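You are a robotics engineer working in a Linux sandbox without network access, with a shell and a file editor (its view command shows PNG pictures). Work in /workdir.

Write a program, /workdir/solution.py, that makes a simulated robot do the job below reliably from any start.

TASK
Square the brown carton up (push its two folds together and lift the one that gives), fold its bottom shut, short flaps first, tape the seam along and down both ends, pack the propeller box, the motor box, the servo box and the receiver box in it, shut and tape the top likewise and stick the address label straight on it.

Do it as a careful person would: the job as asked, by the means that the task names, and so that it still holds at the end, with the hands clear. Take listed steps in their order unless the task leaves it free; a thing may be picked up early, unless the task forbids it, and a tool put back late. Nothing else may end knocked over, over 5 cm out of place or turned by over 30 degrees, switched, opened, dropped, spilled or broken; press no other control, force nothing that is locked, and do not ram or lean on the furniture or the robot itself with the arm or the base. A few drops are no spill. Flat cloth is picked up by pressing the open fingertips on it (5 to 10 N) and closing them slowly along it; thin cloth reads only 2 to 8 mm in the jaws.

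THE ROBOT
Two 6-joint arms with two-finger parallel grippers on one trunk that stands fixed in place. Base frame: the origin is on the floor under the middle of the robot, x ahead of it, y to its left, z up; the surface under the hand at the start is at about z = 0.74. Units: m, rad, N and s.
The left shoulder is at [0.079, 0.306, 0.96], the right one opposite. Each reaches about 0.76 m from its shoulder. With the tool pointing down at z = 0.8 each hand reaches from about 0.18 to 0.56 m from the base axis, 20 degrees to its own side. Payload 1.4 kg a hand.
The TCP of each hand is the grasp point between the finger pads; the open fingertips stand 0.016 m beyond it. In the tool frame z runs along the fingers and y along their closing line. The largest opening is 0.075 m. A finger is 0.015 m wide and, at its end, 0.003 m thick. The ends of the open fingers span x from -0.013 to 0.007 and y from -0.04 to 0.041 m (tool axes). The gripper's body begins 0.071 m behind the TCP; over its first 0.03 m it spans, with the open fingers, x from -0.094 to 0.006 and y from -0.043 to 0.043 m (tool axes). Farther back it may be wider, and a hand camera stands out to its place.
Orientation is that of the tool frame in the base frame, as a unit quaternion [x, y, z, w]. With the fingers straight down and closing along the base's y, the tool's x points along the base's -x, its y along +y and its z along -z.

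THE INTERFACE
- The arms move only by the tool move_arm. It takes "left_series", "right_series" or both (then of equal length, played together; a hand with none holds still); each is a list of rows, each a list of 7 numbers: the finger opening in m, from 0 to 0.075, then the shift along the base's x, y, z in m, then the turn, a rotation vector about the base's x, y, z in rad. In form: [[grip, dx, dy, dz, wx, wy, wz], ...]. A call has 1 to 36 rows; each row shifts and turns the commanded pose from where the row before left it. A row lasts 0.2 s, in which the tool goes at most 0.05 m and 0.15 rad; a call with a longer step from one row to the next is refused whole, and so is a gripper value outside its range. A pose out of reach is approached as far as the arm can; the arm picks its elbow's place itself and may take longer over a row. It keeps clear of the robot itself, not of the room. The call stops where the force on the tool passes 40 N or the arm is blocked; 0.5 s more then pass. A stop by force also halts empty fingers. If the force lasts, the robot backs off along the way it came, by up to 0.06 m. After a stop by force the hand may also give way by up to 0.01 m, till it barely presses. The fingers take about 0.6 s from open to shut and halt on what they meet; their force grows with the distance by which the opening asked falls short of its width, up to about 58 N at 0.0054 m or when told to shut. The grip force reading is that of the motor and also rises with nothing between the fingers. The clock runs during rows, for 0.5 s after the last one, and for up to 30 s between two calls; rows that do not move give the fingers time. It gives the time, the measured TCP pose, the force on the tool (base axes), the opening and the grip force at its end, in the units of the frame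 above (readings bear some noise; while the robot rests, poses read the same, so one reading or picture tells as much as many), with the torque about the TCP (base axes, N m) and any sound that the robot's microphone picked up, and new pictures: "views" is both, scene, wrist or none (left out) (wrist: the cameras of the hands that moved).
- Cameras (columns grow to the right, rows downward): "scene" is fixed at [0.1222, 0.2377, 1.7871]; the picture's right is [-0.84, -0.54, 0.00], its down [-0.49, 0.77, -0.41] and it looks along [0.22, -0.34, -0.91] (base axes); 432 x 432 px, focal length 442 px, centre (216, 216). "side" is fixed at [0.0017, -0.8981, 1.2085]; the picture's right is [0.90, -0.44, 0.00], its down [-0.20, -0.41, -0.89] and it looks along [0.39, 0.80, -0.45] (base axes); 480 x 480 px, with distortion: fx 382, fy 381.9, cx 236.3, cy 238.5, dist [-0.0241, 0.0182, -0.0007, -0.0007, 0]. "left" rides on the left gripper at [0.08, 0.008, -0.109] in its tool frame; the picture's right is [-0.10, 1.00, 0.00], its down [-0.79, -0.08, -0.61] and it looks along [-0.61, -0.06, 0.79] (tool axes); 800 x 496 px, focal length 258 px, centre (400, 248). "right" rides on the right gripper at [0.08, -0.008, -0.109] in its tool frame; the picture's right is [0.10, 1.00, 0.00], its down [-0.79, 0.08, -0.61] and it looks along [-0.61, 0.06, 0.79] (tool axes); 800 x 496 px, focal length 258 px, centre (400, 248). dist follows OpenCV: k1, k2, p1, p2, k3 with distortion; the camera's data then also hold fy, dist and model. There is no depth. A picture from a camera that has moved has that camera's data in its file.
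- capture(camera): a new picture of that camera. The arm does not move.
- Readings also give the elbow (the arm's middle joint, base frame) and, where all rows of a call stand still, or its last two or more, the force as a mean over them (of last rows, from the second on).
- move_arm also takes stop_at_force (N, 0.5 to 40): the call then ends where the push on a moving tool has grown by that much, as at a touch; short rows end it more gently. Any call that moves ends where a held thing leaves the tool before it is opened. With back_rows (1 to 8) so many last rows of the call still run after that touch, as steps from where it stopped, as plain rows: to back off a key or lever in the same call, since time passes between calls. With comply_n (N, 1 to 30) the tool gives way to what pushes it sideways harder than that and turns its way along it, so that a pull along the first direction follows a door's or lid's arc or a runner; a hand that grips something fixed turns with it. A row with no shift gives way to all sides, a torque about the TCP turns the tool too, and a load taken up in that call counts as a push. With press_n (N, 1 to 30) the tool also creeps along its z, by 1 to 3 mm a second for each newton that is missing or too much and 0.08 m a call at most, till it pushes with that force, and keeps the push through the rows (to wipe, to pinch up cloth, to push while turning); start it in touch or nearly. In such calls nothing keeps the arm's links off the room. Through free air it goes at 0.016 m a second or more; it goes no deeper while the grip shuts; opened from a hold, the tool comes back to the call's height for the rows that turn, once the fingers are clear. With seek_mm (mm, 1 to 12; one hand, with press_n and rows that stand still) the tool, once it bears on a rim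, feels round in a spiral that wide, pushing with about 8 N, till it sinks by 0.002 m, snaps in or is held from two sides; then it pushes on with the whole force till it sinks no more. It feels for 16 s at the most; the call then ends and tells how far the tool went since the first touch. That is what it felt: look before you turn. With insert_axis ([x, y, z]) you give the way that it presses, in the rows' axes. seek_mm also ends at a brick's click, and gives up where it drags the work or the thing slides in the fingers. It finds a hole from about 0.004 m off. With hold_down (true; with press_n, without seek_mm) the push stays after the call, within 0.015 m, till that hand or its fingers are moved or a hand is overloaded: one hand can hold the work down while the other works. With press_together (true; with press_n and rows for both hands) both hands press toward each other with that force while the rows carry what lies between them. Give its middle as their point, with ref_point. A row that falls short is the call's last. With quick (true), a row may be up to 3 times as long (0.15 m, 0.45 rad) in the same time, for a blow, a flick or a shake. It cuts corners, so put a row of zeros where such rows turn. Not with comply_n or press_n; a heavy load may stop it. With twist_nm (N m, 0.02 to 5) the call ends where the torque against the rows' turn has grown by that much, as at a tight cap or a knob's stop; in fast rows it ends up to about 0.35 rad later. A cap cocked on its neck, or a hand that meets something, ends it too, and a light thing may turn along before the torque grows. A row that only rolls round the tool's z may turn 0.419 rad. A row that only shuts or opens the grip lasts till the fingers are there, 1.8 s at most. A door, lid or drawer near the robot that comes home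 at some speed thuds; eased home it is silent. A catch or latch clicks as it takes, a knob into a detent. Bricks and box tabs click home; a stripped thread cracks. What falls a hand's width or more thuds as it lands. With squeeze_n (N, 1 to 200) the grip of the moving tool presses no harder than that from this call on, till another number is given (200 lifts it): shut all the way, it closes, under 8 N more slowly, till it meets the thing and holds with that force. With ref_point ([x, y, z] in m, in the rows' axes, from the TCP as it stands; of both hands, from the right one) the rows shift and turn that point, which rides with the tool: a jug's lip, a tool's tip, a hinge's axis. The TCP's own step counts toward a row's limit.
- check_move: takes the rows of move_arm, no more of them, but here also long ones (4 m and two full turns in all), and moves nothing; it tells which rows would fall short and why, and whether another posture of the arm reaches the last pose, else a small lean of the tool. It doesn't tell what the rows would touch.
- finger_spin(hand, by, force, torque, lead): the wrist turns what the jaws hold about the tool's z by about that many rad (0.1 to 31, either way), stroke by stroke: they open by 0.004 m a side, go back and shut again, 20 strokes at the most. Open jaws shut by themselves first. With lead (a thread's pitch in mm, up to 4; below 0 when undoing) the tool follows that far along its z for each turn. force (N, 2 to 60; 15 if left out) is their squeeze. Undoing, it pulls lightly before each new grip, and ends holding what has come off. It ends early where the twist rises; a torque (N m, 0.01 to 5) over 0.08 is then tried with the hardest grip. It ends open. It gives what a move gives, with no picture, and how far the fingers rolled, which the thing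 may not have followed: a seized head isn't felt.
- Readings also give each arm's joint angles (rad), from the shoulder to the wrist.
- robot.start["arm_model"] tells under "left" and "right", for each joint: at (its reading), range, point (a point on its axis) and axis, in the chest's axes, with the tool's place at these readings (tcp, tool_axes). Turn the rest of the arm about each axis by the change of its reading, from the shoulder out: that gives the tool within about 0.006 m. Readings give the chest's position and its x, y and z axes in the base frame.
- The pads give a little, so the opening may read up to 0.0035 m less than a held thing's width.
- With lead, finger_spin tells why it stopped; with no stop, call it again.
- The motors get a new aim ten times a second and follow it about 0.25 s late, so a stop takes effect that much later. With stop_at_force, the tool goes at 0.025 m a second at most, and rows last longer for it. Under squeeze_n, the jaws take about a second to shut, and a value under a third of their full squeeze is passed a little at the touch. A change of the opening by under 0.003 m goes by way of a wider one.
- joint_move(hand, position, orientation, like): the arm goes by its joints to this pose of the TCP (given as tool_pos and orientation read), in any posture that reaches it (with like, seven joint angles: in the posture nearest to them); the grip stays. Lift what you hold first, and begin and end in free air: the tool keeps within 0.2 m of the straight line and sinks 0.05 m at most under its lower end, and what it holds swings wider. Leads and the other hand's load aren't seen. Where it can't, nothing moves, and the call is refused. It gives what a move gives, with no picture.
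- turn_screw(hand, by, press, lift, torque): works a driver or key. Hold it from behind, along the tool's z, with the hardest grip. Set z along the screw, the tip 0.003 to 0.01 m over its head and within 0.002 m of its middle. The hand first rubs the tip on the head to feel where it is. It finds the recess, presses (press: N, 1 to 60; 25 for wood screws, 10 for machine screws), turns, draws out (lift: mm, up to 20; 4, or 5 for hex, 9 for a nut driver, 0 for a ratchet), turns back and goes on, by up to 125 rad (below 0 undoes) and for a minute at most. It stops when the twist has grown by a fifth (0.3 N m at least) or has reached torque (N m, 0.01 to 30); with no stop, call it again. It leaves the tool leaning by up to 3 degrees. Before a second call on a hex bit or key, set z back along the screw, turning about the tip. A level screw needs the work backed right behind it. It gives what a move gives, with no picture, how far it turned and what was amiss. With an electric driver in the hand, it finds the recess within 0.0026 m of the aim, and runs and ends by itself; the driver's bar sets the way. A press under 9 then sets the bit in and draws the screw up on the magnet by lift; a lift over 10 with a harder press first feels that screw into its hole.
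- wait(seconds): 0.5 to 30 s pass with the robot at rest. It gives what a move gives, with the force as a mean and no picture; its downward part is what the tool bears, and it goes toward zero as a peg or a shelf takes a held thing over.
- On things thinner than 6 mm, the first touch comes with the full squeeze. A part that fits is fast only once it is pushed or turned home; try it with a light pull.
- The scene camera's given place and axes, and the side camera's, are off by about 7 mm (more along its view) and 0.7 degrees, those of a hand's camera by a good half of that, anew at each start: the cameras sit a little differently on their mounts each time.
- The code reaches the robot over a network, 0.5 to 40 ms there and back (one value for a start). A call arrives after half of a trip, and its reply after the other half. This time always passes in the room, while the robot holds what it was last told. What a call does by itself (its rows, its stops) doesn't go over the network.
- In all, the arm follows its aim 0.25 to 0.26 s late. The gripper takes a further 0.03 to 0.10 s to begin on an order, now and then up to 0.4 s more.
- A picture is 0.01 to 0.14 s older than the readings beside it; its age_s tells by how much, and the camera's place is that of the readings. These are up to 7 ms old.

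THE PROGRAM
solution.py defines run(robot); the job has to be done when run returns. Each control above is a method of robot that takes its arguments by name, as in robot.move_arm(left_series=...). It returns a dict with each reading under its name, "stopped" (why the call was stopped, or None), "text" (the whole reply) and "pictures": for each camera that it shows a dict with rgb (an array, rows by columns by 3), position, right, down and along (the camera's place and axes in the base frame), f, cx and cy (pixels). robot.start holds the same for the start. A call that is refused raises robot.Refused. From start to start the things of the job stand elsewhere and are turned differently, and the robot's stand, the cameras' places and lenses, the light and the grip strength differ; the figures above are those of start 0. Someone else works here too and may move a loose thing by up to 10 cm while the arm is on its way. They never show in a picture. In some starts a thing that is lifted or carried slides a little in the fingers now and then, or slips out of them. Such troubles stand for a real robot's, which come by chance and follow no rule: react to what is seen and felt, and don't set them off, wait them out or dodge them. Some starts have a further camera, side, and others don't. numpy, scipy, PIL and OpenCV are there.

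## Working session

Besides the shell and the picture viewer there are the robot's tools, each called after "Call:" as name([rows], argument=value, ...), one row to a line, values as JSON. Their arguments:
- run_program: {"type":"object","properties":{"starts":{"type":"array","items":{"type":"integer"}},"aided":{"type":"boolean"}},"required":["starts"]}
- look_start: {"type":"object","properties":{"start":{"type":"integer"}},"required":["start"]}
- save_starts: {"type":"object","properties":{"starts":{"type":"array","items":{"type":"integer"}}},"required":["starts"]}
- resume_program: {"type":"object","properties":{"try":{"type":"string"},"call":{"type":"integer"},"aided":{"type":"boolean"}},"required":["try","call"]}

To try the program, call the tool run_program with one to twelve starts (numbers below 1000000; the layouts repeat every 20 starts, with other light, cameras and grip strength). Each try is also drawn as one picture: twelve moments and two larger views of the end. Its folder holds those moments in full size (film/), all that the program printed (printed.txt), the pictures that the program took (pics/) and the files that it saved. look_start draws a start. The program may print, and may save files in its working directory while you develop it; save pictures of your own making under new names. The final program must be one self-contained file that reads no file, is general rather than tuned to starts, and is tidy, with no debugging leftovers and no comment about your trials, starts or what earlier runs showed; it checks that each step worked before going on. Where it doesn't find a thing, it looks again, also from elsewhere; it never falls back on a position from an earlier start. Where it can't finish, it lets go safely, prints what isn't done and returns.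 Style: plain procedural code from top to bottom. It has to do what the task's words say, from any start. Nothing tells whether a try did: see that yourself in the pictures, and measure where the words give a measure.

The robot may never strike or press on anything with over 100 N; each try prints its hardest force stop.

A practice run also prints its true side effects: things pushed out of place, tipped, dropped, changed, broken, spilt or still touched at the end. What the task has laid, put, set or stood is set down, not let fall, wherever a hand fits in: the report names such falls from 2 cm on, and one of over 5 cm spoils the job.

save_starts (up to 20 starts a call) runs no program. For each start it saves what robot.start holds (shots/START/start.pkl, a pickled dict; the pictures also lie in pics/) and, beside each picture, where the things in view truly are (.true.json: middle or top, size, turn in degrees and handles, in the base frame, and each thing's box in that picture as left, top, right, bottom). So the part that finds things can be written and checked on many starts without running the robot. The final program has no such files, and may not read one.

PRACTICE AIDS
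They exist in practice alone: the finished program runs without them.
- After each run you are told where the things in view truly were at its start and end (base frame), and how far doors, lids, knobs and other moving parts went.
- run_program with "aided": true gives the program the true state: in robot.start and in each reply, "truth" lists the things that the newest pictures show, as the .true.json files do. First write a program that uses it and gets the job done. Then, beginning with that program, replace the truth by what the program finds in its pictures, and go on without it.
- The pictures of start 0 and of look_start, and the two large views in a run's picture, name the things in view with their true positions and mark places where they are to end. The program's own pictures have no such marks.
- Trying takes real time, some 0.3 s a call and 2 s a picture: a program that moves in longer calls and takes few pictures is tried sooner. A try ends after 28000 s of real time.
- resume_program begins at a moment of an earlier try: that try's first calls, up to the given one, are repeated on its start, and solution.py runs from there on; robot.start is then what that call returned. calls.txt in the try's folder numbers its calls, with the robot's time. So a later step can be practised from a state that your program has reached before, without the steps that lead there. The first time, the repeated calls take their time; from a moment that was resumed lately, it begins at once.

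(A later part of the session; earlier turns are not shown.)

```bash
cd /workdir/dev; ls -la; wc -l *.py | tail -40; cat build.py
```

```text
total 536
drwxr-xr-x 4 agent agent  4096 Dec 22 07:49 .
drwxr-xr-x 9 agent agent  4096 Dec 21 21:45 ..
-rwxr-xr-x 1 agent agent   343 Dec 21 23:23 D
-rwxr-xr-x 1 agent agent   412 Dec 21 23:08 G
-rwxr-xr-x 1 agent agent   127 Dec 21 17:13 L
-rwxr-xr-x 1 agent agent    74 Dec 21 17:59 V
drwxr-xr-x 2 agent agent  4096 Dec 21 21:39 __pycache__
-rw-r--r-- 1 agent agent  2878 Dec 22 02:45 body.py
-rw-r--r-- 1 agent agent  1372 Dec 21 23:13 build.py
-rw-r--r-- 1 agent agent  1497 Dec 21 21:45 cam.py
-rw-r--r-- 1 agent agent 14228 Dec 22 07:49 carry.py
-rw-r--r-- 1 agent agent  2199 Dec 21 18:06 clear.py
-rw-r--r-- 1 agent agent  3451 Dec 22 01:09 core.py
-rw-r--r-- 1 agent agent  2458 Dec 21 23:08 data.py
-rw-r--r-- 1 agent agent  1307 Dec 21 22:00 data2.py
-rw-r--r-- 1 agent agent  6932 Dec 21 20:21 devtools.py
-rw-r--r-- 1 agent agent  7023 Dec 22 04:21 dry.py
-rw-r--r-- 1 agent agent   830 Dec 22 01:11 e.py
-rw-r--r-- 1 agent agent   411 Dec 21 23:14 ed.py
-rw-r--r-- 1 agent agent 10146 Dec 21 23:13 fit.py
-rw-r--r-- 1 agent agent  5560 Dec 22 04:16 flaps.py
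-rw-r--r-- 1 agent agent 12166 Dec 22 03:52 handle.py
-rw-r--r-- 1 agent agent  5145 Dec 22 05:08 label.py
-rw-r--r-- 1 agent agent  7729 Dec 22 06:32 main.py
-rw-r--r-- 1 agent agent  1549 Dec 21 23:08 mont.py
-rw-r--r-- 1 agent agent  5679 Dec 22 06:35 motion.py
-rw-r--r-- 1 agent agent   469 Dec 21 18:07 off.py
drwxr-xr-x 2 agent agent  4096 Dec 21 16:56 old
-rw-r--r-- 1 agent agent  2040 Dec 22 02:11 pack.py
-rw-r--r-- 1 agent agent  6973 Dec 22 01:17 plan.py
-rw-r--r-- 1 agent agent   589 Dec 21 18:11 rd.py
-rw-r--r-- 1 agent agent  1404 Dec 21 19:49 rect.py
-rw-r--r-- 1 agent agent 12539 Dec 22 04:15 see.py
-rw-r--r-- 1 agent agent  9354 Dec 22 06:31 survey.py
-rw-r--r-- 1 agent agent   866 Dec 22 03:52 t_1.py
-rw-r--r-- 1 agent agent  1111 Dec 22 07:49 t_141.py
-rw-r--r-- 1 agent agent   961 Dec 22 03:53 t_2.py
-rw-r--r-- 1 agent agent   976 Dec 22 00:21 t_arms.py
-rw-r--r-- 1 agent agent   643 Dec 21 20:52 t_box.py
-rw-r--r-- 1 agent agent  2570 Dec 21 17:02 t_cal.py
-rw-r--r-- 1 agent agent  2246 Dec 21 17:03 t_cal3.py
-rw-r--r-- 1 agent agent   422 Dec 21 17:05 t_cal4.py
-rw-r--r-- 1 agent agent  1733 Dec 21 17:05 t_cal5.py
-rw-r--r-- 1 agent agent   656 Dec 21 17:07 t_cal6.py
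-rw-r--r-- 1 agent agent  1377 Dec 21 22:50 t_cfit.py
-rw-r--r-- 1 agent agent   800 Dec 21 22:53 t_cfit2.py
-rw-r--r-- 1 agent agent  1626 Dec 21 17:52 t_clamp.py
-rw-r--r-- 1 agent agent   894 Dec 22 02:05 t_climb.py
-rw-r--r-- 1 agent agent  2024 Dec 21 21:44 t_col.py
-rw-r--r-- 1 agent agent  1384 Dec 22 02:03 t_col2.py
-rw-r--r-- 1 agent agent   597 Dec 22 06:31 t_elb.py
-rw-r--r-- 1 agent agent   617 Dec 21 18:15 t_flap.py
-rw-r--r-- 1 agent agent   581 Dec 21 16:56 t_flat.py
-rw-r--r-- 1 agent agent   760 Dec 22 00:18 t_fold.py
-rw-r--r-- 1 agent agent  1711 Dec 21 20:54 t_fric.py
-rw-r--r-- 1 agent agent  1087 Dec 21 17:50 t_gun.py
-rw-r--r-- 1 agent agent   584 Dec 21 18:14 t_gun2.py
-rw-r--r-- 1 agent agent   846 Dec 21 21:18 t_gun3.py
-rw-r--r-- 1 agent agent   939 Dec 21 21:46 t_gunfit.py
-rw-r--r-- 1 agent agent   479 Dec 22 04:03 t_h2.py
-rw-r--r-- 1 agent agent   502 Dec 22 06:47 t_held.py
-rw-r--r-- 1 agent agent  2033 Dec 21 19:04 t_hold.py
-rw-r--r-- 1 agent agent  2022 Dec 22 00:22 t_hold2.py
-rw-r--r-- 1 agent agent  1376 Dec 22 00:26 t_hold3.py
-rw-r--r-- 1 agent agent  1264 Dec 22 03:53 t_hyp.py
-rw-r--r-- 1 agent agent   832 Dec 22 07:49 t_jump.py
-rw-r--r-- 1 agent agent   586 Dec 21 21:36 t_lab.py
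-rw-r--r-- 1 agent agent   827 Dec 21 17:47 t_lay.py
-rw-r--r-- 1 agent agent   693 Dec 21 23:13 t_leaf.py
-rw-r--r-- 1 agent agent   695 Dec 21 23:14 t_leaf2.py
-rw-r--r-- 1 agent agent   912 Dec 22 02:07 t_leaf3.py
-rw-r--r-- 1 agent agent   762 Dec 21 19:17 t_log.py
-rw-r--r-- 1 agent agent  1251 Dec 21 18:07 t_long.py
-rw-r--r-- 1 agent agent  2073 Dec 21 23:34 t_map.py
-rw-r--r-- 1 agent agent   591 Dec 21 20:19 t_pack.py
-rw-r--r-- 1 agent agent   809 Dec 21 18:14 t_piv.py
-rw-r--r-- 1 agent agent  1960 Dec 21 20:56 t_pose.py
-rw-r--r-- 1 agent agent  1736 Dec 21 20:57 t_pose2.py
-rw-r--r-- 1 agent agent  1167 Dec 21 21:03 t_pose3.py
-rw-r--r-- 1 agent agent   774 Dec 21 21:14 t_pose4.py
-rw-r--r-- 1 agent agent  1052 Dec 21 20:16 t_prop.py
-rw-r--r-- 1 agent agent   810 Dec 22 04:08 t_roll.py
-rw-r--r-- 1 agent agent   828 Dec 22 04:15 t_roll2.py
-rw-r--r-- 1 agent agent  1018 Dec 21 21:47 t_see.py
-rw-r--r-- 1 agent agent  1308 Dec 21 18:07 t_short.py
-rw-r--r-- 1 agent agent  1243 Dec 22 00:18 t_short2.py
-rw-r--r-- 1 agent agent   274 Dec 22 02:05 t_st.py
-rw-r--r-- 1 agent agent   810 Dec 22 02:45 t_sv.py
-rw-r--r-- 1 agent agent   935 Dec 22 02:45 t_sv2.py
-rw-r--r-- 1 agent agent  1386 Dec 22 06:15 t_sv3.py
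-rw-r--r-- 1 agent agent   567 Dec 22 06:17 t_sv4.py
-rw-r--r-- 1 agent agent   745 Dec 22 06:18 t_sv5.py
-rw-r--r-- 1 agent agent   905 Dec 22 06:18 t_sv6.py
-rw-r--r-- 1 agent agent  4128 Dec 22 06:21 t_sv7.py
-rw-r--r-- 1 agent agent   693 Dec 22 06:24 t_sv8.py
-rw-r--r-- 1 agent agent  1158 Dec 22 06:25 t_sv9.py
-rw-r--r-- 1 agent agent  1243 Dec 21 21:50 t_tab.py
-rw-r--r-- 1 agent agent  1419 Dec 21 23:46 t_tape.py
-rw-r--r-- 1 agent agent   709 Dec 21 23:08 t_tint.py
-rw-r--r-- 1 agent agent   831 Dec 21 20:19 t_top.py
-rw-r--r-- 1 agent agent  1974 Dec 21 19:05 t_tum.py
-rw-r--r-- 1 agent agent  1384 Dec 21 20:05 t_tum2.py
-rw-r--r-- 1 agent agent   548 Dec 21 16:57 t_vp.py
-rw-r--r-- 1 agent agent  2715 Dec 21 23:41 t_work.py
-rw-r--r-- 1 agent agent   332 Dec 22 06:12 t_x.py
-rw-r--r-- 1 agent agent   840 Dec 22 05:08 t_y.py
-rw-r--r-- 1 agent agent   664 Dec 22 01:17 t_y2.py
-rw-r--r-- 1 agent agent  1060 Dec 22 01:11 t_z.py
-rw-r--r-- 1 agent agent  8803 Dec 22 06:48 tape.py
-rw-r--r-- 1 agent agent  2199 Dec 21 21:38 tt.py
-rw-r--r-- 1 agent agent  5715 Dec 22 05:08 wrap.py
    22 t_long.py
    28 t_map.py
    13 t_pack.py
    13 t_piv.py
    24 t_pose.py
    29 t_pose2.py
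    21 t_pose3.py
    14 t_pose4.py
    20 t_prop.py
    13 t_roll.py
    13 t_roll2.py
    19 t_see.py
    23 t_short.py
    18 t_short2.py
     9 t_st.py
    15 t_sv.py
    17 t_sv2.py
    24 t_sv3.py
    10 t_sv4.py
    10 t_sv5.py
    18 t_sv6.py
    57 t_sv7.py
    13 t_sv8.py
    16 t_sv9.py
    24 t_tab.py
    23 t_tape.py
    11 t_tint.py
    14 t_top.py
    27 t_tum.py
    21 t_tum2.py
    11 t_vp.py
    35 t_work.py
     7 t_x.py
    12 t_y.py
    11 t_y2.py
    12 t_z.py
   184 tape.py
    39 tt.py
    82 wrap.py
  4221 total
"""build.py [final | dev [RUN CALL [extra.py]]]: join the library into /workdir/solution.py."""
import sys,re
D='/workdir/dev/'
PARTS=[('core','Geometry and the arms'),('cam','Cameras'),('body',None),('motion','Moving'),('plan','Finding a free way'),('fit','Fitting outlines to pictures'),
       ('survey','Calibrating on the flat carton'),('see','Finding the things'),('carry','Picking up and putting down'),('handle','Opening and turning the carton'),
       ('flaps','Folding the flaps'),('tape','Taping'),('pack','Packing'),('label','The label'),('main','The job')]
def joined(debug):
    out=''
    for name,title in PARTS:
        s=open(D+name+'.py').read()
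        s=re.sub(r'^from (%s) import \*\n'%'|'.join(p[0] for p in PARTS),'',s,flags=re.M).strip('\n')
        if not debug: s=re.sub(r'^ *DBG.*\n?','',s+'\n',flags=re.M).rstrip('\n')
        out+=('\n\n\n' if out else '')+(f'# {title}\n\n' if title and out else '')+s
    return out+'\n'
if __name__=='__main__':
    if sys.argv[1]=='final': s=joined(False)
    else:
        s=joined(True)+'\n\n'+open(D+'wrap.py').read()
        if len(sys.argv)>2: s+=f'\nRESUME=({sys.argv[2]!r},{int(sys.argv[3])})\n' if sys.argv[2]!='-' else ''
        if len(sys.argv)>4: s+='\n'+open(sys.argv[4]).read()
    compile(s,'solution','exec'); open('/workdir/solution.py','w').write(s); print(len(s.splitlines()),'lines')
```

```bash
cd /workdir/dev; cat main.py; cat core.py
```

```text
from label import *


def patch(place, half_x, half_y):
    return block(frame(*place), (-half_x, -half_y, 0), (half_x, half_y, 0.1))


def along(place, y):
    return place_of(frame(*place) @ pose(y * Y))


def plan_work():
    """Choose where the flat carton is opened, where it then lies, where it is stood up and where it is worked on."""
    (x, y, yaw), first = S["carton"][:3], S["first"]
    opened = np.array([x, y, yaw])
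    if carton_faces(S["carton"])[..., 0].min() < 0.175:
        opened[[0, 2]] = max(x, 0.355), np.clip(yaw, -8 * DEGREE, 3 * DEGREE)
    work = np.array([np.interp(first[0], [0.31, 0.33, 0.44, 0.54], [0.373, 0.39, 0.39, 0.49]), np.clip(first[1], -0.155, -0.125), 32 * DEGREE])
    S["places"] = dict(opened=opened, lying=along(opened, WIDE / 2 - np.clip(y + 0.22, 0.05, 0.17)), work=work,
                       stood=work + (0, 0, -29 * DEGREE), tipped=work + (0, -0.025, -24 * DEGREE))


def keep_free(opening):
    """Note the room that the carton and the hands need, with or without what opening it takes."""
    at = S["places"]
    S["zones"] = [patch(at["work"], 0.09, END + 0.01)]
    if not upright():
        S["zones"] += [patch(at["tipped"], 0.136, END), patch((at["tipped"] + at["work"]) / 2, 0.11, END), patch(along(at["tipped"], 0.15), 0.06, 0.03)]
    if opening:
        S["zones"] += [patch(place, 0.136, END) for place in (at["lying"], (at["lying"] + at["stood"]) / 2)] + [patch(at["stood"], 0.1, END)]
        S["zones"] += [patch(at["opened"], 0.136, 0.195)] * int(needs_drag())
        for flat in (frame(*S["carton"][:3]), frame(*at["opened"])):
            S["zones"] += [block(flat, (-0.02, 0.2, 0), (0.04, 0.24, 0.1)), block(flat, (-0.01, -0.265, 0), (0.09, -0.2, 0.1))]


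def needs_drag():
    return shear() > 80 and carton_faces(S["carton"])[..., 0].min() < 0.175


def upright():
    return not lying() and S["carton"][8] > 0.8


def make_room(opening):
    """Move the loose things out of the room kept for the carton, and from where the carton would shut the right hand out."""
    keep_free(opening)
    for name in loose_things():
        T, size = where(name)
        clear = clearance(zones_for(name))(apply(T, footprint(name, size))).min()
        DBG[0]("room", name, clear)
        if clear < 0.006 or (opening and name in BOXES and T[1, 3] < -0.08 and not ready_holds(name, T, size, True)):
            move(name, False)


def look_round():
    place, views = survey()
    S["first"] = place
    K = frame(*place)
    S["carton"] = np.r_[place, 88 * DEGREE, np.zeros(8), 1]
    expect()
    for names, near in ((["gun"], (0.05, -0.32, 0)), (["propeller box"], (0.19, 0, 0)), (["motor box", "servo box", "receiver box", "label"], (0.02, 0.34, 0))):
        views += find(names, apply(K, near))
    del S["world"]["unseen"]
    S["edges"] = table_edges(views)
    plan_work()


def square_up():
    if shear() > 80:
        plan_work()
    if needs_drag():
        make_room(True)
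        drag(S["places"]["opened"])
    if shear() > 30:
        make_room(True)
        S["tries"] += 1
        open_up(np.clip(-apply(inv(bed()), frame(*S["places"]["lying"])[:3, 3])[1], 0, 0.17), (0.007, 0.0085, 0.01)[S["tries"] % 3])
    if 6 < shear() <= 30:
        bend_again()
    require(abs(shear()) < 9, "the carton does not stay square")


def off_spot():
    off = S["carton"][:3] - S["places"]["work"]
    return np.hypot(*off[:2]) > 0.035 or abs(off[2]) > 9 * DEGREE


def to_work_spot():
    """Bring the standing carton to where both hands get at it."""
    if off_spot():
        make_room(False)
        if np.abs(flaps()[2:]).max() < 25:
            set_square(S["places"]["work"])
        else:
            clamp_and_carry(S["places"]["work"], False)
        require(not off_spot(), "the carton is not where it is worked on")


def stand_up():
    if lying():
        clamp_and_carry(S["places"]["stood"], True)
    require(not lying(), "the carton does not stand")
    to_work_spot()


def short_flaps():
    if flaps()[2:].min() < 35:
        to_work_spot()
        fold_short(*(((100, 135), (60, 80)) if upright() else ((150, 150), (88, 88))))
    require(flaps()[2:].min() > 35, "a short flap still stands up")


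def long_flaps():
    if flaps()[:2].min() < 35:
        to_work_spot()
        fold_long(upright())
    require(flaps()[:2].min() > 35 and flaps()[2:].min() > 60, "the long flaps do not lie over the short ones")


def tape():
    if not sealed():
        to_work_spot()
        make_room(False)
        tape_seam()
        require(sealed(), "no whole strip covers the seam and both ends")
    S["strips"] = []


def turn_over():
    make_room(False)
    if not lying() and not upright():
        clamp_and_carry(S["places"]["tipped"], True)
    if lying():
        clamp_and_carry(S["places"]["work"] + (0.012, 0, 0), True)
    require(upright(), "the carton does not stand on its bottom")


def pack_boxes():
    for name in BOXES:
        if name not in S["packed"]:
            to_work_spot()
            keep_free(False)
            pack(name)


def withdraw(hand):
    """Let go of what is only pinched, and draw the hand back and up from whatever it touches."""
    T = measured(hand)
    go(hand, T, speed=0.08)
    if not holding(hand) and not len(S["load"][hand]):
        go(hand, T, T, T, grip=min(OPEN, gap(hand) + 0.015))
    for away in (unit(1.5 * Z - T[:3, 2]), Z, unit(Z + X), X):
        if joints(hand, shifted(T, 0.06 * away))[1] > -0.02:
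            go(hand, shifted(T, 0.06 * away), speed=0.06)
            break
    if np.any(np.greater(apart(as_read(hand), S["sent"][hand]), (0.012, 0.08))):
        S["sent"][hand] = as_read(hand)


def rest(hand):
    """Park the hand and give it that pose outright, since a stop leaves its aim in doubt."""
    park(hand)
    T = to_read(hand, parking(hand))
    S["reading"] = S["robot"].joint_move(hand=hand, position=T[:3, 3].tolist(), orientation=Rotation.from_matrix(T[:3, :3]).as_quat().tolist(),
                                         like=list(S["reading"][hand + "_joint angles"]))
    S["sent"][hand] = T


def back_off():
    """Get both hands clear of whatever they touch."""
    for action in (withdraw, park, rest):
        for hand in HANDS:
            try:
                action(hand)
            except (Trouble, S["robot"].Refused) as trouble:
                print(f"While backing off: {trouble}")


def attempt(step, tries):
    """Try a step till it has worked, looking at the carton anew after each failure."""
    for k in range(tries):
        try:
            if k and "places" in S:
                see_carton()
                let_go()
            step()
            return True
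        except (Trouble, S["robot"].Refused) as trouble:
            print(f"Trouble: {trouble}")
            DBG[0]("trouble")
            back_off()
    return False


def let_go():
    for hand in HANDS:
        if holding(hand):
            put_away(hand)
    park(*HANDS)


STEPS = (("find the things", look_round, 3), ("square the carton up", square_up, 5), ("stand it up", stand_up, 3),
         ("fold the bottom's short flaps", short_flaps, 3), ("fold the bottom's long flaps", long_flaps, 3), ("tape the bottom", tape, 5),
         ("turn the carton over", turn_over, 3), ("pack the boxes", pack_boxes, 8), ("fold the top's short flaps", short_flaps, 3),
         ("fold the top's long flaps", long_flaps, 3), ("tape the top", tape, 5), ("stick the label on", stick_label, 3))


def run(robot):
    begin(robot)
    furnish()
    for k, (_, step, tries) in enumerate(STEPS):
        if not attempt(step, tries):
            print("Not done:", ", ".join(what for what, _, _ in STEPS[k:]))
            break
    attempt(let_go, 2)
    attempt(return_label, 2)
import numpy as np
import cv2
from scipy.spatial.transform import Rotation

TABLE = 0.74
OPEN = 0.075
HANDS = ("left", "right")
X, Y, Z = np.eye(3)
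DEGREE = np.pi / 180
S = {}
DBG = [lambda *a: 0]


def unit(v):
    v = np.asarray(v, float)
    return v / np.linalg.norm(v)


def turn(vec):
    return cv2.Rodrigues(np.asarray(vec, float))[0]


def rot(axis, degrees):
    return turn(unit(axis) * np.radians(degrees))


def rotvec(R):
    return Rotation.from_matrix(R).as_rotvec()


def pose(p, R=np.eye(3)):
    T = np.eye(4)
    T[:3, :3] = R
    T[:3, 3] = p
    return T


def inv(T):
    return pose(-T[:3, :3].T @ T[:3, 3], T[:3, :3].T)


def apply(T, points):
    return np.asarray(points, float) @ T[:3, :3].T + T[:3, 3]


def shifted(T, d):
    return pose(T[:3, 3] + d, T[:3, :3])


def frame(x, y, yaw, z=TABLE):
    return pose([x, y, z], turn(yaw * Z))


def place_of(T):
    return np.array([T[0, 3], T[1, 3], np.arctan2(-T[0, 1], T[1, 1])])


def aim(z, x):
    """Tool axes with the fingers along z and the camera side toward x."""
    z = unit(z)
    y = unit(np.cross(z, x))
    return np.column_stack([np.cross(y, z), y, z])


def blend(A, B, s):
    return pose(A[:3, 3] + s * (B[:3, 3] - A[:3, 3]), turn(s * rotvec(B[:3, :3] @ A[:3, :3].T)) @ A[:3, :3])


def apart(A, B):
    return np.linalg.norm(B[:3, 3] - A[:3, 3]), np.linalg.norm(rotvec(B[:3, :3] @ A[:3, :3].T))


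BASE = {"left": np.array([0.06, 0.3, 0.96]), "right": np.array([0.06, -0.3, 0.96])}
WRIST = np.array([-0.0445, 0.0, -0.1665])
UPPER, FORE, KINK, NECK = 0.264, 0.2523, 0.2403, 0.074
LIMITS = np.array([[-2.5, 2.5], [-1.536, 2.059], [0.035, 3.054], [-1.536, 1.536], [-1.45, 1.45], [-2.059, 2.059]])


def joints(hand, T):
    """Joint angles for a tool pose, and how far (rad) they stay from their ends; below 0 it is out of reach."""
    w = apply(T, WRIST) - BASE[hand]
    yaw = np.arctan2(w[1], w[0])
    R = turn(-yaw * Z) @ T[:3, :3]
    side = np.arcsin(np.clip(R[1, 2], -1, 1))
    pitch = np.arctan2(R[0, 2], R[2, 2])
    if pitch < -0.5:
        pitch += 2 * np.pi
    local = (turn(pitch * Y) @ turn(-side * X)).T @ R
    roll = np.arctan2(local[1, 0], local[0, 0])
    r = np.hypot(w[0], w[1]) - 0.02 - NECK * np.sin(pitch)
    h = w[2] - NECK * np.cos(pitch)
    c = (r * r + h * h - UPPER ** 2 - FORE ** 2) / (2 * UPPER * FORE)
    bend = np.arccos(np.clip(c, -1, 1))
    shoulder = np.arctan2(r, h) - np.arctan2(FORE * np.sin(bend), UPPER + FORE * np.cos(bend))
    q = np.array([yaw, shoulder, bend + KINK, pitch - shoulder - bend - KINK, side, roll])
    room = min((q - LIMITS[:, 0]).min(), (LIMITS[:, 1] - q).min(), (0.97 - c) * 2)
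    return q, room


def links(hand, q):
    """Shoulder, elbow, the two wrist points and the tool pose for these joint angles."""
    Rz = turn(q[0] * Z)
    shoulder = BASE[hand] + Rz @ (0.02 * X)
    elbow = shoulder + Rz @ turn(q[1] * Y) @ (UPPER * Z)
    first = elbow + Rz @ turn((q[1] + q[2] - KINK) * Y) @ (FORE * Z)
    R = Rz @ turn((q[1] + q[2] + q[3]) * Y)
    second = first + R @ (NECK * Z)
    R = R @ turn(-q[4] * X) @ turn(q[5] * Z)
    return shoulder, elbow, first, second, pose(second - R @ WRIST, R)


def jacobian(hand, q):
    """How the TCP's place and turn change with each joint."""
    T = links(hand, q)[-1]
    near = [links(hand, q + 1e-5 * e)[-1] for e in np.eye(6)]
    return np.column_stack([np.r_[N[:3, 3] - T[:3, 3], rotvec(N[:3, :3] @ T[:3, :3].T)] / 1e-5 for N in near])
```

```bash
cd /workdir/dev; cat carry.py; cat tape.py
```

```text
from see import *

WORK_GRIP = (0, -10, 0)
GUN_BALLS = np.array([*[[*(ROLL + rot(Z, a) @ (0.028 * X)), 0.031] for a in range(0, 360, 60)], [*ROLLER, 0.029], [0.1, -0.03, 0, 0.029],
                      [0.07, -0.03, 0, 0.029], [-0.005, -0.025, -0.015, 0.022], [-0.005, 0.003, -0.015, 0.022],
                      *[[h, HANDLE, 0, 0.018] for h in (-0.138, -0.105, -0.072, -0.04)]])


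def hold_pose(name, size, flip, lean, tilt):
    """The tool's pose on a box or the gun that lies at the origin."""
    if name == "gun":
        point = [-0.075 if flip else -0.052, HANDLE, GUN_HEIGHT - 0.003 - 0.0012 * min(0, lean + 10) * bool(flip)]
    else:
        point = [0, 0, max(size[2] - 0.008, 0.024 + 0.0004 * abs(tilt))]
    return pose(point, rot(Z, flip) @ rot(X, tilt) @ rot(Y, lean) @ aim(-Z, X))


def opening_for(name, size):
    return OPEN if name == "gun" else min(OPEN, size[1] + 0.026)


def beam_and(more):
    """The stand's beam and some room before it, which the robot keeps for itself."""
    return block(np.eye(4), BEAM[0], BEAM[-1] + more * X)


def holds(hand, name, T, size, flips=None, leans=(0, 8, -8), tilts=(0, 6, -6), room=0.06, also=()):
    """The holds (flip, lean, tilt) by which the hand gets at the thing at T, the best first."""
    distance, found = gauge(hand, ("table", name, *HANDS), [*also, beam_and(0.012)]), []
    beneath = clearance(S["world"]["table"] + thing_blocks(name, T, size))
    for flip in flips or range(0, 360, 90 if size and size[0] == size[1] else 180):
        for lean in leans:
            for tilt in tilts:
                low = T @ hold_pose(name, size, flip, lean, tilt)
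                (q, below), high = joints(hand, low), shifted(low, 0.05 * Z)
                reached = below > room and min(joints(hand, high)[1], stretch_left(hand, low), stretch_left(hand, high)) > room
                clear = distance(*balls(hand, q, opening_for(name, size))).min() if reached else -1
                if clear > -0.001 and beneath(apply(low, hand_body(hand, opening_for(name, size)))).min() > 0.002:
                    found.append((abs(lean) / 2 + abs(tilt) - 500 * min(clear, 0.025) - 20 * min(below, 0.3), flip, lean, tilt))
                    break
    return [hold[1:] for hold in sorted(found)]


def ready_holds(name, T, size, later=False):
    """The holds by which the right hand can take a thing to work with it: now, or later, with the carton open on its work spot."""
    carton = block(frame(*S["places"]["work"]), (-0.095, -0.13, 0), (0.095, 0.13, 0.19))
    return holds("right", name, T, size, *[[v] for v in WORK_GRIP] * (name == "gun"), room=0.14 if later else 0.06, also=[carton, beam_and(0.02)] * later)


def footprint(name, size):
    """Points on the outline of a thing that lies at the origin."""
    rims = [c[[0, 2, 6, 4]] for c in corners_of(thing_blocks(name, np.eye(4), size))]
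    return np.vstack([np.linspace(rim, np.roll(rim, 1, 0), 4)[1:].reshape(-1, 3) for rim in rims]) + 0.02 * Z


def zones_for(name):
    """The room that a thing has to leave free: that kept for the carton and the hands and, unless it is the gun, for taking and working the gun."""
    for_gun = [block(frame(*S["places"]["work"]), (-0.04, -0.2, 0), (0.04, 0.17, 0.1)),
               block(S["things"]["gun"][0], (-0.09, HANDLE - 0.052, 0), (-0.04, HANDLE + 0.052, 0.1))]
    return S["zones"] + for_gun * (name != "gun")


def inside_table(points):
    return -(points[..., :2] @ S["edges"][:, :2].T + S["edges"][:, 2]).max((-2, -1))


def free_spots(name, size, to_stay=True):
    """Poses on the table where a thing is clear of everything and, if it is to stay, of the room kept for the carton, the handiest first."""
    distance, rim, found = clearance(world_without("table", name) + zones_for(name) * to_stay), footprint(name, size), []
    spots = np.array([[x, y, TABLE] for x in np.arange(0.2, 0.62, 0.02) for y in np.arange(-0.7, -0.25 if name == "gun" else 0.45, 0.02)])
    spots = spots[np.linalg.norm(spots[:, :2] - BASE["right"][:2], axis=1) < 0.62]
    for yaw in np.radians(range(-20, 91, 10) if name == "gun" else range(0, 180, 30)):
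        points = spots[:, None] + rim @ turn(yaw * Z).T
        inside = inside_table(points)
        keep = (inside > (-0.02 if name == "gun" else 0.01)) & (clear_of_stand(points) > 0.02)
        clear = distance(points[keep].reshape(-1, 3)).reshape(-1, len(rim)).min(1)
        far = np.maximum(np.linalg.norm(spots[keep, :2] - BASE["right"][:2], axis=1), 0.44)
        cost = far / 3 - np.minimum(clear, 0.05) - np.minimum(inside[keep], 0.03) + 0.02 * np.linalg.norm(spots[keep] - S["things"][name][0][:3, 3], axis=1)
        found += [(c, x, y, yaw) for c, (x, y, _), room in zip(cost, spots[keep], clear) if room > 0.015]
    return [frame(*spot[1:]) for spot in sorted(found)]


def holding(hand):
    """The name of what the hand holds. Notes it as lost if the jaws have shut on nothing."""
    if hand in S["held"] and gap(hand) < 0.012:
        name = S["held"].pop(hand)[0]
        S["things"][name] = frame(*measured(hand)[:2, 3], 0), S["things"][name][1]
        S["load"][hand] = NO_LOAD
    return S["held"].get(hand, [None])[0]


def where(name):
    """A thing's pose on the table and its size; it is looked for first if it was lost."""
    if name not in S["world"]:
        find([name], S["things"][name][0][:2, 3])
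    return S["things"][name]


def loose_things():
    """The names of the things that lie about, each with its place known."""
    names = [name for name in ("gun", *BOXES) if name not in S["packed"]]
    for name in names:
        where(name)
    return names


def take(hand, name, hold):
    """Pick a thing up by this hold. Tells whether it still lay there when the hand came."""
    T, size = S["things"][name]
    grip = hold_pose(name, size, *hold)
    above = shifted(T @ grip, 0.05 * Z)
    S["missed"].add((hand, name, hold[0]))
    lead = hover(hand, above, opening_for(name, size))
    if not spot(name, [look(hand)], place_of(T), 0.04):
        del S["world"][name]
    off, turned = apart(T, S["things"][name][0])
    if name not in S["world"] or off > 0.015 or turned > 0.2 or S["things"][name][1] != size:
        S["missed"].clear()
        return False
    low = S["things"][name][0] @ grip
    go(hand, shifted(low, lead + 0.035 * Z), speed=0.08)
    lead = settle({hand: shifted(low, 0.035 * Z)})[hand]
    go(hand, shifted(low, lead), speed=0.08)
    lead = settle({hand: low})[hand]
    go(hand, aimed(hand), grip=0, squeeze_n=200 if name == "gun" else 20)
    DBG[0]("shut", name, gap(hand))
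    if abs(gap(hand) - (size[1] if size else 0.023)) > 0.007:
        go(hand, aimed(hand), aimed(hand), aimed(hand), grip=opening_for(name, size))
        raise Trouble(f"the jaws have missed the {name}")
    S["missed"].clear()
    del S["world"][name]
    if name == "gun":
        load = GUN_BALLS + (0, 0, GUN_HEIGHT, 0)
    else:
        load = np.array([[x * (size[0] - size[1]), 0, size[2] / 2, 0.6 * size[1]] for x in np.linspace(-0.5, 0.5, 4)])
    grip = hold_pose(name, size, *hold[:2], 0)
    S["held"][hand], S["load"][hand] = (name, hold, grip), np.c_[apply(inv(grip), load[:, :3]), load[:, 3]]
    out = (0.02 - clear_of_stand(apply(S["things"][name][0], footprint(name, size))).clip(max=0.02)) * X
    go(hand, *[shifted(low, lead + d) for d in (0.005 * Z, out + 0.005 * Z, out + 0.05 * Z)], speed=0.08)
    require(holding(hand), f"the {name} has slipped out")
    return True


def lower(hand, low, lead):
    """Lower what the hand holds till the tool is at low or it rests. Gives the hand's lead."""
    for height in (0.026, 0.017, 0.008, 0.004, 0):
        require(holding(hand), f"the {hand} hand has lost its load")
        go(hand, shifted(low, lead + height * Z), speed=0.06)
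        if force(hand)[2] > (10 if height > 0.01 else 5):
            break
        if height == 0.008:
            lead = settle({hand: shifted(low, height * Z)})[hand]
    if force(hand)[2] > 10:
        go(hand, shifted(aimed(hand), 0.003 * Z))
    return lead


def release(hand):
    name = S["held"].pop(hand)[0]
    S["load"][hand] = NO_LOAD
    go(hand, aimed(hand), aimed(hand), aimed(hand), grip=min(OPEN, gap(hand) + (0.03 if name == "gun" else 0.013)))


def put(hand, T, hold=None):
    """Set what the hand holds down on the table at T."""
    name, taken, _ = S["held"][hand]
    size = S["things"][name][1]
    low = T @ hold_pose(name, size, *(hold or taken))
    above = shifted(low, 0.05 * Z)
    lower(hand, low, hover(hand, above))
    require(measured(hand)[2, 3] < low[2, 3] + 0.016, f"something lies where the {name} is to go")
    note(name, T, size)
    release(hand)
    go(hand, shifted(above, 0.02 * Z), speed=0.1)


def put_away(hand):
    """Set what the hand holds down where it lay, or on a free spot if it cannot go there."""
    name, hold, _ = S["held"][hand]
    (T, size), distance = S["things"][name], clearance(world_without("table"))
    rim = apply(T, footprint(name, size))
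    goals = [T] * bool(min(distance(rim).min(), clear_of_stand(rim)) > 0.015) + free_spots(name, size)
    for room in (0.1, 0.03):
        for goal in goals:
            if holds(hand, name, goal, size, *[[v] for v in hold], room=room):
                return put(hand, goal)
    raise Trouble(f"there is no place to put the {name}")


def untried(hand, name, options):
    """Those of these holds that have not just failed."""
    return [hold for hold in options if (hand, name, hold[0]) not in S["missed"]]


def ways_to_take(name, T, size):
    """The hands and holds by which a thing at T can be moved."""
    leans, tilts = (0, 10, -10, 15, -15, 20, -20), (0, 6, -6) if name == "gun" else (0, 8, -8, 16, -16, 24, -24)
    return [(hand, hold) for hand in HANDS for hold in untried(hand, name, holds(hand, name, T, size, None, leans, tilts))[:4]]


def pressing_pose(name, point, shift):
    """A hand and its pose with the fingertips on this point of a thing, from where it can go through this shift."""
    for lean in (0, 15, 30, 45):
        for roll in (0, 90, -90):
            for hand in HANDS:
                out, distance = point - BASE[hand], gauge(hand, ("table", name))
                T = tip(point, axes(np.degrees(np.arctan2(out[1], out[0])), lean, roll))
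                postures = [joints(hand, shifted(T, d)) for d in (0.04 * Z, 0 * Z, shift / 2, shift)]
                if all(room > 0.08 and distance(*balls(hand, q, 0)).min() > 0.005 for q, room in postures):
                    return hand, T


def plan_slide(name):
    """A hand, its pose on top of a thing, and a short clear shift after which the thing can be taken."""
    T, size = S["things"][name]
    rim, distance = apply(T, footprint(name, size)), clearance(world_without("table", name))
    clear = lambda shift: distance(np.vstack(np.linspace(rim, rim + shift, 5)[1:])).min()
    shifts = [rot(Z, azimuth) @ (length * X) for length in (0.06, 0.11, 0.16, 0.21) for azimuth in range(0, 360, 15)]
    for shift in sorted(shifts, key=lambda shift: np.linalg.norm(shift) - 3 * min(clear(shift), 0.05)):
        if clear(shift) >= min(0.015, clear(0 * X)) and inside_table(rim + shift) > min(0, inside_table(rim)):
            if all(ways_to_take(name, shifted(T, part * shift), size) for part in (0.7, 1)):
                point = apply(T, size[2] * Z) if size else apply(T, ROLL + 0.054 * Z) - 0.024 * unit(shift)
                found = pressing_pose(name, point, shift)
                if found:
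                    return *found, shift
    raise Trouble(f"no hand gets at the {name}")


def slide(name):
    """Press on a thing that no hand can take, and slide it to where one can."""
    S["missed"].clear()
    hand, start, shift = plan_slide(name)
    DBG[0]("slide", name, hand, start[:3, 3], start[:3, 2], shift)
    lead = hover(hand, shifted(start, 0.04 * Z), 0)
    for height in np.arange(0.009, -0.02, -0.003):
        go(hand, shifted(start, lead + height * Z), speed=0.05)
        if force(hand)[2] > 10:
            break
    note(name, shifted(S["things"][name][0], shift), S["things"][name][1])
    go(hand, shifted(aimed(hand), shift), speed=0.05)
    go(hand, shifted(start, lead + shift + 0.05 * Z), speed=0.08)
    check_place(hand, name)


def check_place(hand, name):
    """Look where a thing has got to, and park the hand."""
    seen_there = spot(name, [look(hand)], place_of(S["things"][name][0]), 0.06)
    park(hand)
    if not seen_there:
        del S["world"][name]
        where(name)


def plan_move(name, for_work):
    """A hand, its hold on a thing, a free spot and the hold there. The right hand can take it up there for work, if may or must be."""
    T, size = S["things"][name]
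    takes = ways_to_take(name, T, size)
    for handy, most in ((True, 8), (True, 24), (False, 24)):
        for goal in free_spots(name, size, handy or not for_work):
            if not (handy or for_work) or ready_holds(name, goal, size, handy):
                for hand, hold in takes:
                    puts = abs(hold[2]) <= most and holds(hand, name, goal, size, hold[:1] * (name == "gun"), hold[1:2], (0,) if name == "gun" else (0, 8, -8))
                    if puts:
                        return hand, hold, goal, puts[0]
    raise Trouble(f"there is no place to put the {name}")


def move(name, for_work):
    """Take a thing to a free spot."""
    for _ in range(5):
        if name in loose_things() and ways_to_take(name, *where(name)):
            hand, hold, goal, there = plan_move(name, for_work)
            DBG[0]("move", name, hand, hold, place_of(goal), there)
            if take(hand, name, hold):
                put(hand, goal, there)
                return check_place(hand, name)
        else:
            slide(name)
    raise Trouble(f"the {name} is never where it was")


def fetch(name):
    """Get a thing into the right hand, ready for work, by way of a handier spot if need be."""
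    for _ in range(6):
        if holding("right") == name:
            return
        options = untried("right", name, ready_holds(name, *where(name)))
        if options:
            take("right", name, options[0])
        else:
            move(name, True)
    raise Trouble(f"the {name} cannot be picked up")
from flaps import *

TAIL = 0.052


def gun_grip():
    """The tool's pose relative to the middle of the gun that it holds."""
    return shifted(S["held"]["right"][2], -GUN_HEIGHT * Z)


def check_grip():
    """Look how the gun lies in the jaws, and allow for a small shift."""
    name, hold, grip = S["held"]["right"]
    hub = faces_of(name, None)[6:]
    shift, share, _ = fit_shape([look("right", False)], "red", lambda x: apply(measured("right") @ inv(grip), hub + x), np.zeros(3), [0.006] * 3)
    DBG[0]("grip", shift, share)
    require(share > 0.5 and np.linalg.norm(shift) < 0.012, "the gun has slid in the jaws")
    S["held"]["right"] = name, hold, shifted(grip, -shift)


def gun_at(F, y, z, angle):
    """The gun's pose with its roller here in the seam's plane and its handle raised by this angle from the way it goes."""
    R = rot(X, angle) @ np.column_stack([-Y, Z, -X])
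    return F @ pose([0, y, z] - R @ ROLLER, R)


def on_lid(F, point, R, slant=0):
    """A function that gives the left hand's aim for a height over this point of the carton, and a push on it."""
    return lambda height, push=0: bearing("left", F @ tip(point + (0.004 + height) * Z, R), push * (slant * F[:3, 1] - Z))


def press_down(place, height, opening, push):
    """Lower the left hand onto the carton's top till it bears on it with this force."""
    lead = hover("left", place(height), opening)
    go("left", *[shifted(place(h, p), lead) for h, p in ((0.03, 0), (0.015, 4), (0, 5), (0, push))], speed=0.05)


def let_up(place):
    go("left", place(0.01), place(0.04), speed=0.1)
    park("left")


def roller_aim(F, y, z, facing, angle, push, off=0):
    """The aim that presses the roller on this point of the carton, whose normal is tilted to the left by facing."""
    roller, middle = apply(inv(gun_grip()), [ROLLER, ROLL])
    normal = rot(X, -facing) @ Z
    T = gun_at(F, *([y, z] + (0.012 + off) * normal[1:]), angle) @ gun_grip()
    T = bearing("right", shifted(T, F[:3, :3] @ S["lead"]), 4.5 * Z, middle)
    return bearing("right", T, -push * F[:3, :3] @ normal, roller)


def roll(F, *steps, speed=0.04):
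    """Take the roller through these steps, keeping it over the seam. Gives its place on the carton."""
    go("right", *[roller_aim(F, *step) for step in steps], speed=speed, spin=0.4)
    require(holding("right"), "the gun has slipped out")
    now = apply(inv(F) @ measured("right") @ inv(gun_grip()), ROLLER)
    S["lead"][0] -= 0.6 * now[0]
    DBG[0]("roll", steps[-1], now, S["lead"])
    return now


def tape_on(F, top):
    """Hold the flaps shut, start the tape on the right end and roll it up over the edge onto them."""
    up, start = top + BOARD, top + BOARD - TAIL
    lead = S["lead"] = np.zeros(3)
    held = on_lid(F, np.array([0, 0.075, up]), axes(-90, 42, 0))
    travel("right", roller_aim(F, -END, start, -90, 120, 0, 0.032))
    check_unmoved()
    press_down(held, 0.06, 0.06, 13)
    check_grip()
    lead[2] = start - roll(F, (-END, start, -90, 120, 0, 0.018))[2]
    roll(F, (-END, start, -90, 120, 0, 0.008))
    roll(F, (-END, start, -90, 120, 8))
    DBG[0]("show", "tape starts")
    roll(F, (-END, start + 0.01, -90, 120, 8))
    S["heard"] = ""
    wall = roll(F, (-END, up - 0.02, -90, 120, 8))[1]
    require(any(roll(F, (-END, up + rise, -90, 112, 6))[1] > wall + 0.012 for rise in (-0.006, 0, 0.006, 0.012, 0.018, 0.024)),
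            "the roller does not climb onto the carton")
    lead[2] = 0
    roll(F, (-END + 0.02, up, 0, 100, 0, 0.004))
    roll(F, (-END + 0.02, up, 0, 95, 0, -0.003), (-END + 0.024, up, 0, 90, 9))
    roll(F, (-0.07, up, 0, 82, 9))
    require(roll(F, (-0.04, up, 0, 80, 9))[1] > -0.07, "the roller does not run along the seam")
    expect(upper=90)
    let_up(held)


def plan_left_end(F, up):
    """The gun's angle at the left end and the left hand's hold on the carton, such that the gun's handle passes under the left arm."""
    def spheres(hand, poses):
        return [np.concatenate(part) for part in zip(*[balls(hand, joints(hand, to_read(hand, T))[0], 0.022 * (hand == "right")) for T in poses])]

    def between(a, b):
        return (np.linalg.norm(a[0][:, None] - b[0], axis=2) - a[1][:, None] - b[1]).min()

    from_things, from_beam, found = clearance(world_without("carton")), clearance([beam_and(0.018)]), []
    for low in (36, 32):
        steps = [(y, up, 0, low, 8) for y in (0.08, 0.1, END, END + 0.016)] + [(END, up, 90, low, 0, 0.026), (END, up - 0.024, 90, low, 0, 0.004),
                                                                             (END, up - 0.03, 90, low, 8), (END, up - TAIL, 90, low, 8), (END, up - TAIL, 90, low, 0, 0.004)]
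        aims = [roller_aim(F, *step) for step in steps]
        rolling, waiting = spheres("right", aims), spheres("right", aims[::len(aims) - 1])
        for azimuth in (-125, -120, -115, -130):
            for lean in (51, 45, 58):
                held = on_lid(F, np.array([0.062, 0.078, up]), axes(azimuth, lean, -42), 0.15)
                pressing, lifted = spheres("left", [held(0, 18)]), spheres("left", [held(0.01), held(0.04)])
                clear = [between(pressing, rolling), between(lifted, waiting), (from_things(pressing[0]) - pressing[1]).min() - 0.005,
                         0.1 * (min(joints("left", held(*at))[1] for at in ((0, 18), (0.04,))) - 0.03), (from_beam(rolling[0]) - rolling[1]).min() + (low == 36)]
                found.append((min(*clear, 0.008), low, held))
    return max(found, key=lambda f: f[0])[1:]


def tape_off(F, top):
    """Roll the tape on to the left end and down it, and cut it there."""
    up = top + BOARD
    low, held = plan_left_end(F, up)
    DBG[0]("left end", low, held(0)[:3, 2])
    roll(F, (0.02, up, 0, 60, 9))
    S["lead"][1] = 0.08 - roll(F, (0.08, up, 0, low, 8))[1]
    press_down(held, 0.04, 0, 18)
    level = roll(F, (0.095, up, 0, low, 8))[2]
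    require(any(roll(F, (END + beyond, up, 0, low, 7, -0.002))[2] < level - 0.008 for beyond in (-0.008, 0, 0.008, 0.016, 0.024)), "the roller does not leave the top")
    edge, S["lead"][1] = level - 0.012, 0
    for off in (0.004, 0.014, 0.024):
        sag = edge - 0.024 - roll(F, (END, edge - 0.004, 90, low, 0, off + 0.012), (END, edge - 0.024, 90, low, 0, off))[2]
        if sag > -0.008:
            break
    S["lead"][2] = sag
    roll(F, (END, edge - 0.024, 90, low, 0, -0.004), (END, edge - 0.028, 90, low, 8), speed=0.03)
    roll(F, (END, edge - 0.04, 90, low, 8), speed=0.03)
    torn = "snap" in S["heard"]
    tail = edge - roll(F, (END, edge - TAIL, 90, low, 8), speed=0.03)[2]
    S["strips"].append("flawed" if torn or tail < 0.03 else "whole")
    DBG[0]("show", "tape down")
    roll(F, (END, edge - TAIL, 90, low, 0, 0.004))
    let_up(held)
    roll(F, (END, edge - TAIL, 90, 66, 1))
    roll(F, (END, up - 0.04, 90, 66, 0, 0.06), (END, up + 0.06, 90, 70, 0, 0.06), speed=0.1)


def tape_share(views, points, across, normal):
    """How much of this line, on a face with this normal, differs in colour from the card on both sides, or None if the views show too little."""
    strips, votes = points + np.array([-0.058, 0, 0.058])[:, None, None] * across, np.zeros(len(points))
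    for view in views:
        if unit(view["T"][:3, 3] - points.mean(0)) @ normal > 0.45:
            redness = table_map(view, "redness", strips)
            if redness[::2].any():
                votes += (redness[1] != 0) * np.where(np.abs(redness[1] - np.median(redness[::2][redness[::2] != 0])) > 0.022, 1, -0.45)
    return (votes[votes != 0] > 0).mean() if (votes != 0).mean() > 0.6 else None


def taped():
    """Look whether tape runs along the seam and down both ends."""
    views, (F, top) = see_carton(), carton_frame()
    stretches = [("right", np.linspace([0, -0.11, 0], [0, 0.11, 0], 24), Z)]
    stretches += [(hand, np.linspace([0, s * END, -0.012], [0, s * END, -0.03], 8), s * F[:3, 1]) for hand, s in zip(HANDS, (1, -1))]
    for hand, points, normal in stretches:
        points = apply(F, points + (top + BOARD) * Z)
        for k in range(4):
            share = tape_share(views, points, F[:3, 0], normal)
            DBG[0]("taped", normal, share)
            if (share or 0) > 0.7:
                break
            if k == 3 or (k and share is not None):
                return False
            travel(hand, vantage(hand, points.mean(0), 0.24, k, normal))
            views.append(look(hand))
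            park(hand)
    S["guesses"] = []
    expect(upper=90)
    return True


def tape_seam():
    fetch("gun")
    F, top = carton_frame()
    tape_on(F, top)
    tape_off(F, top)
    put_away("right")


def sealed():
    """Whether a whole strip, or two flawed ones over each other, are seen to hold the flaps."""
    return ("whole" in S["strips"] or len(S["strips"]) > 1) and taped()
```

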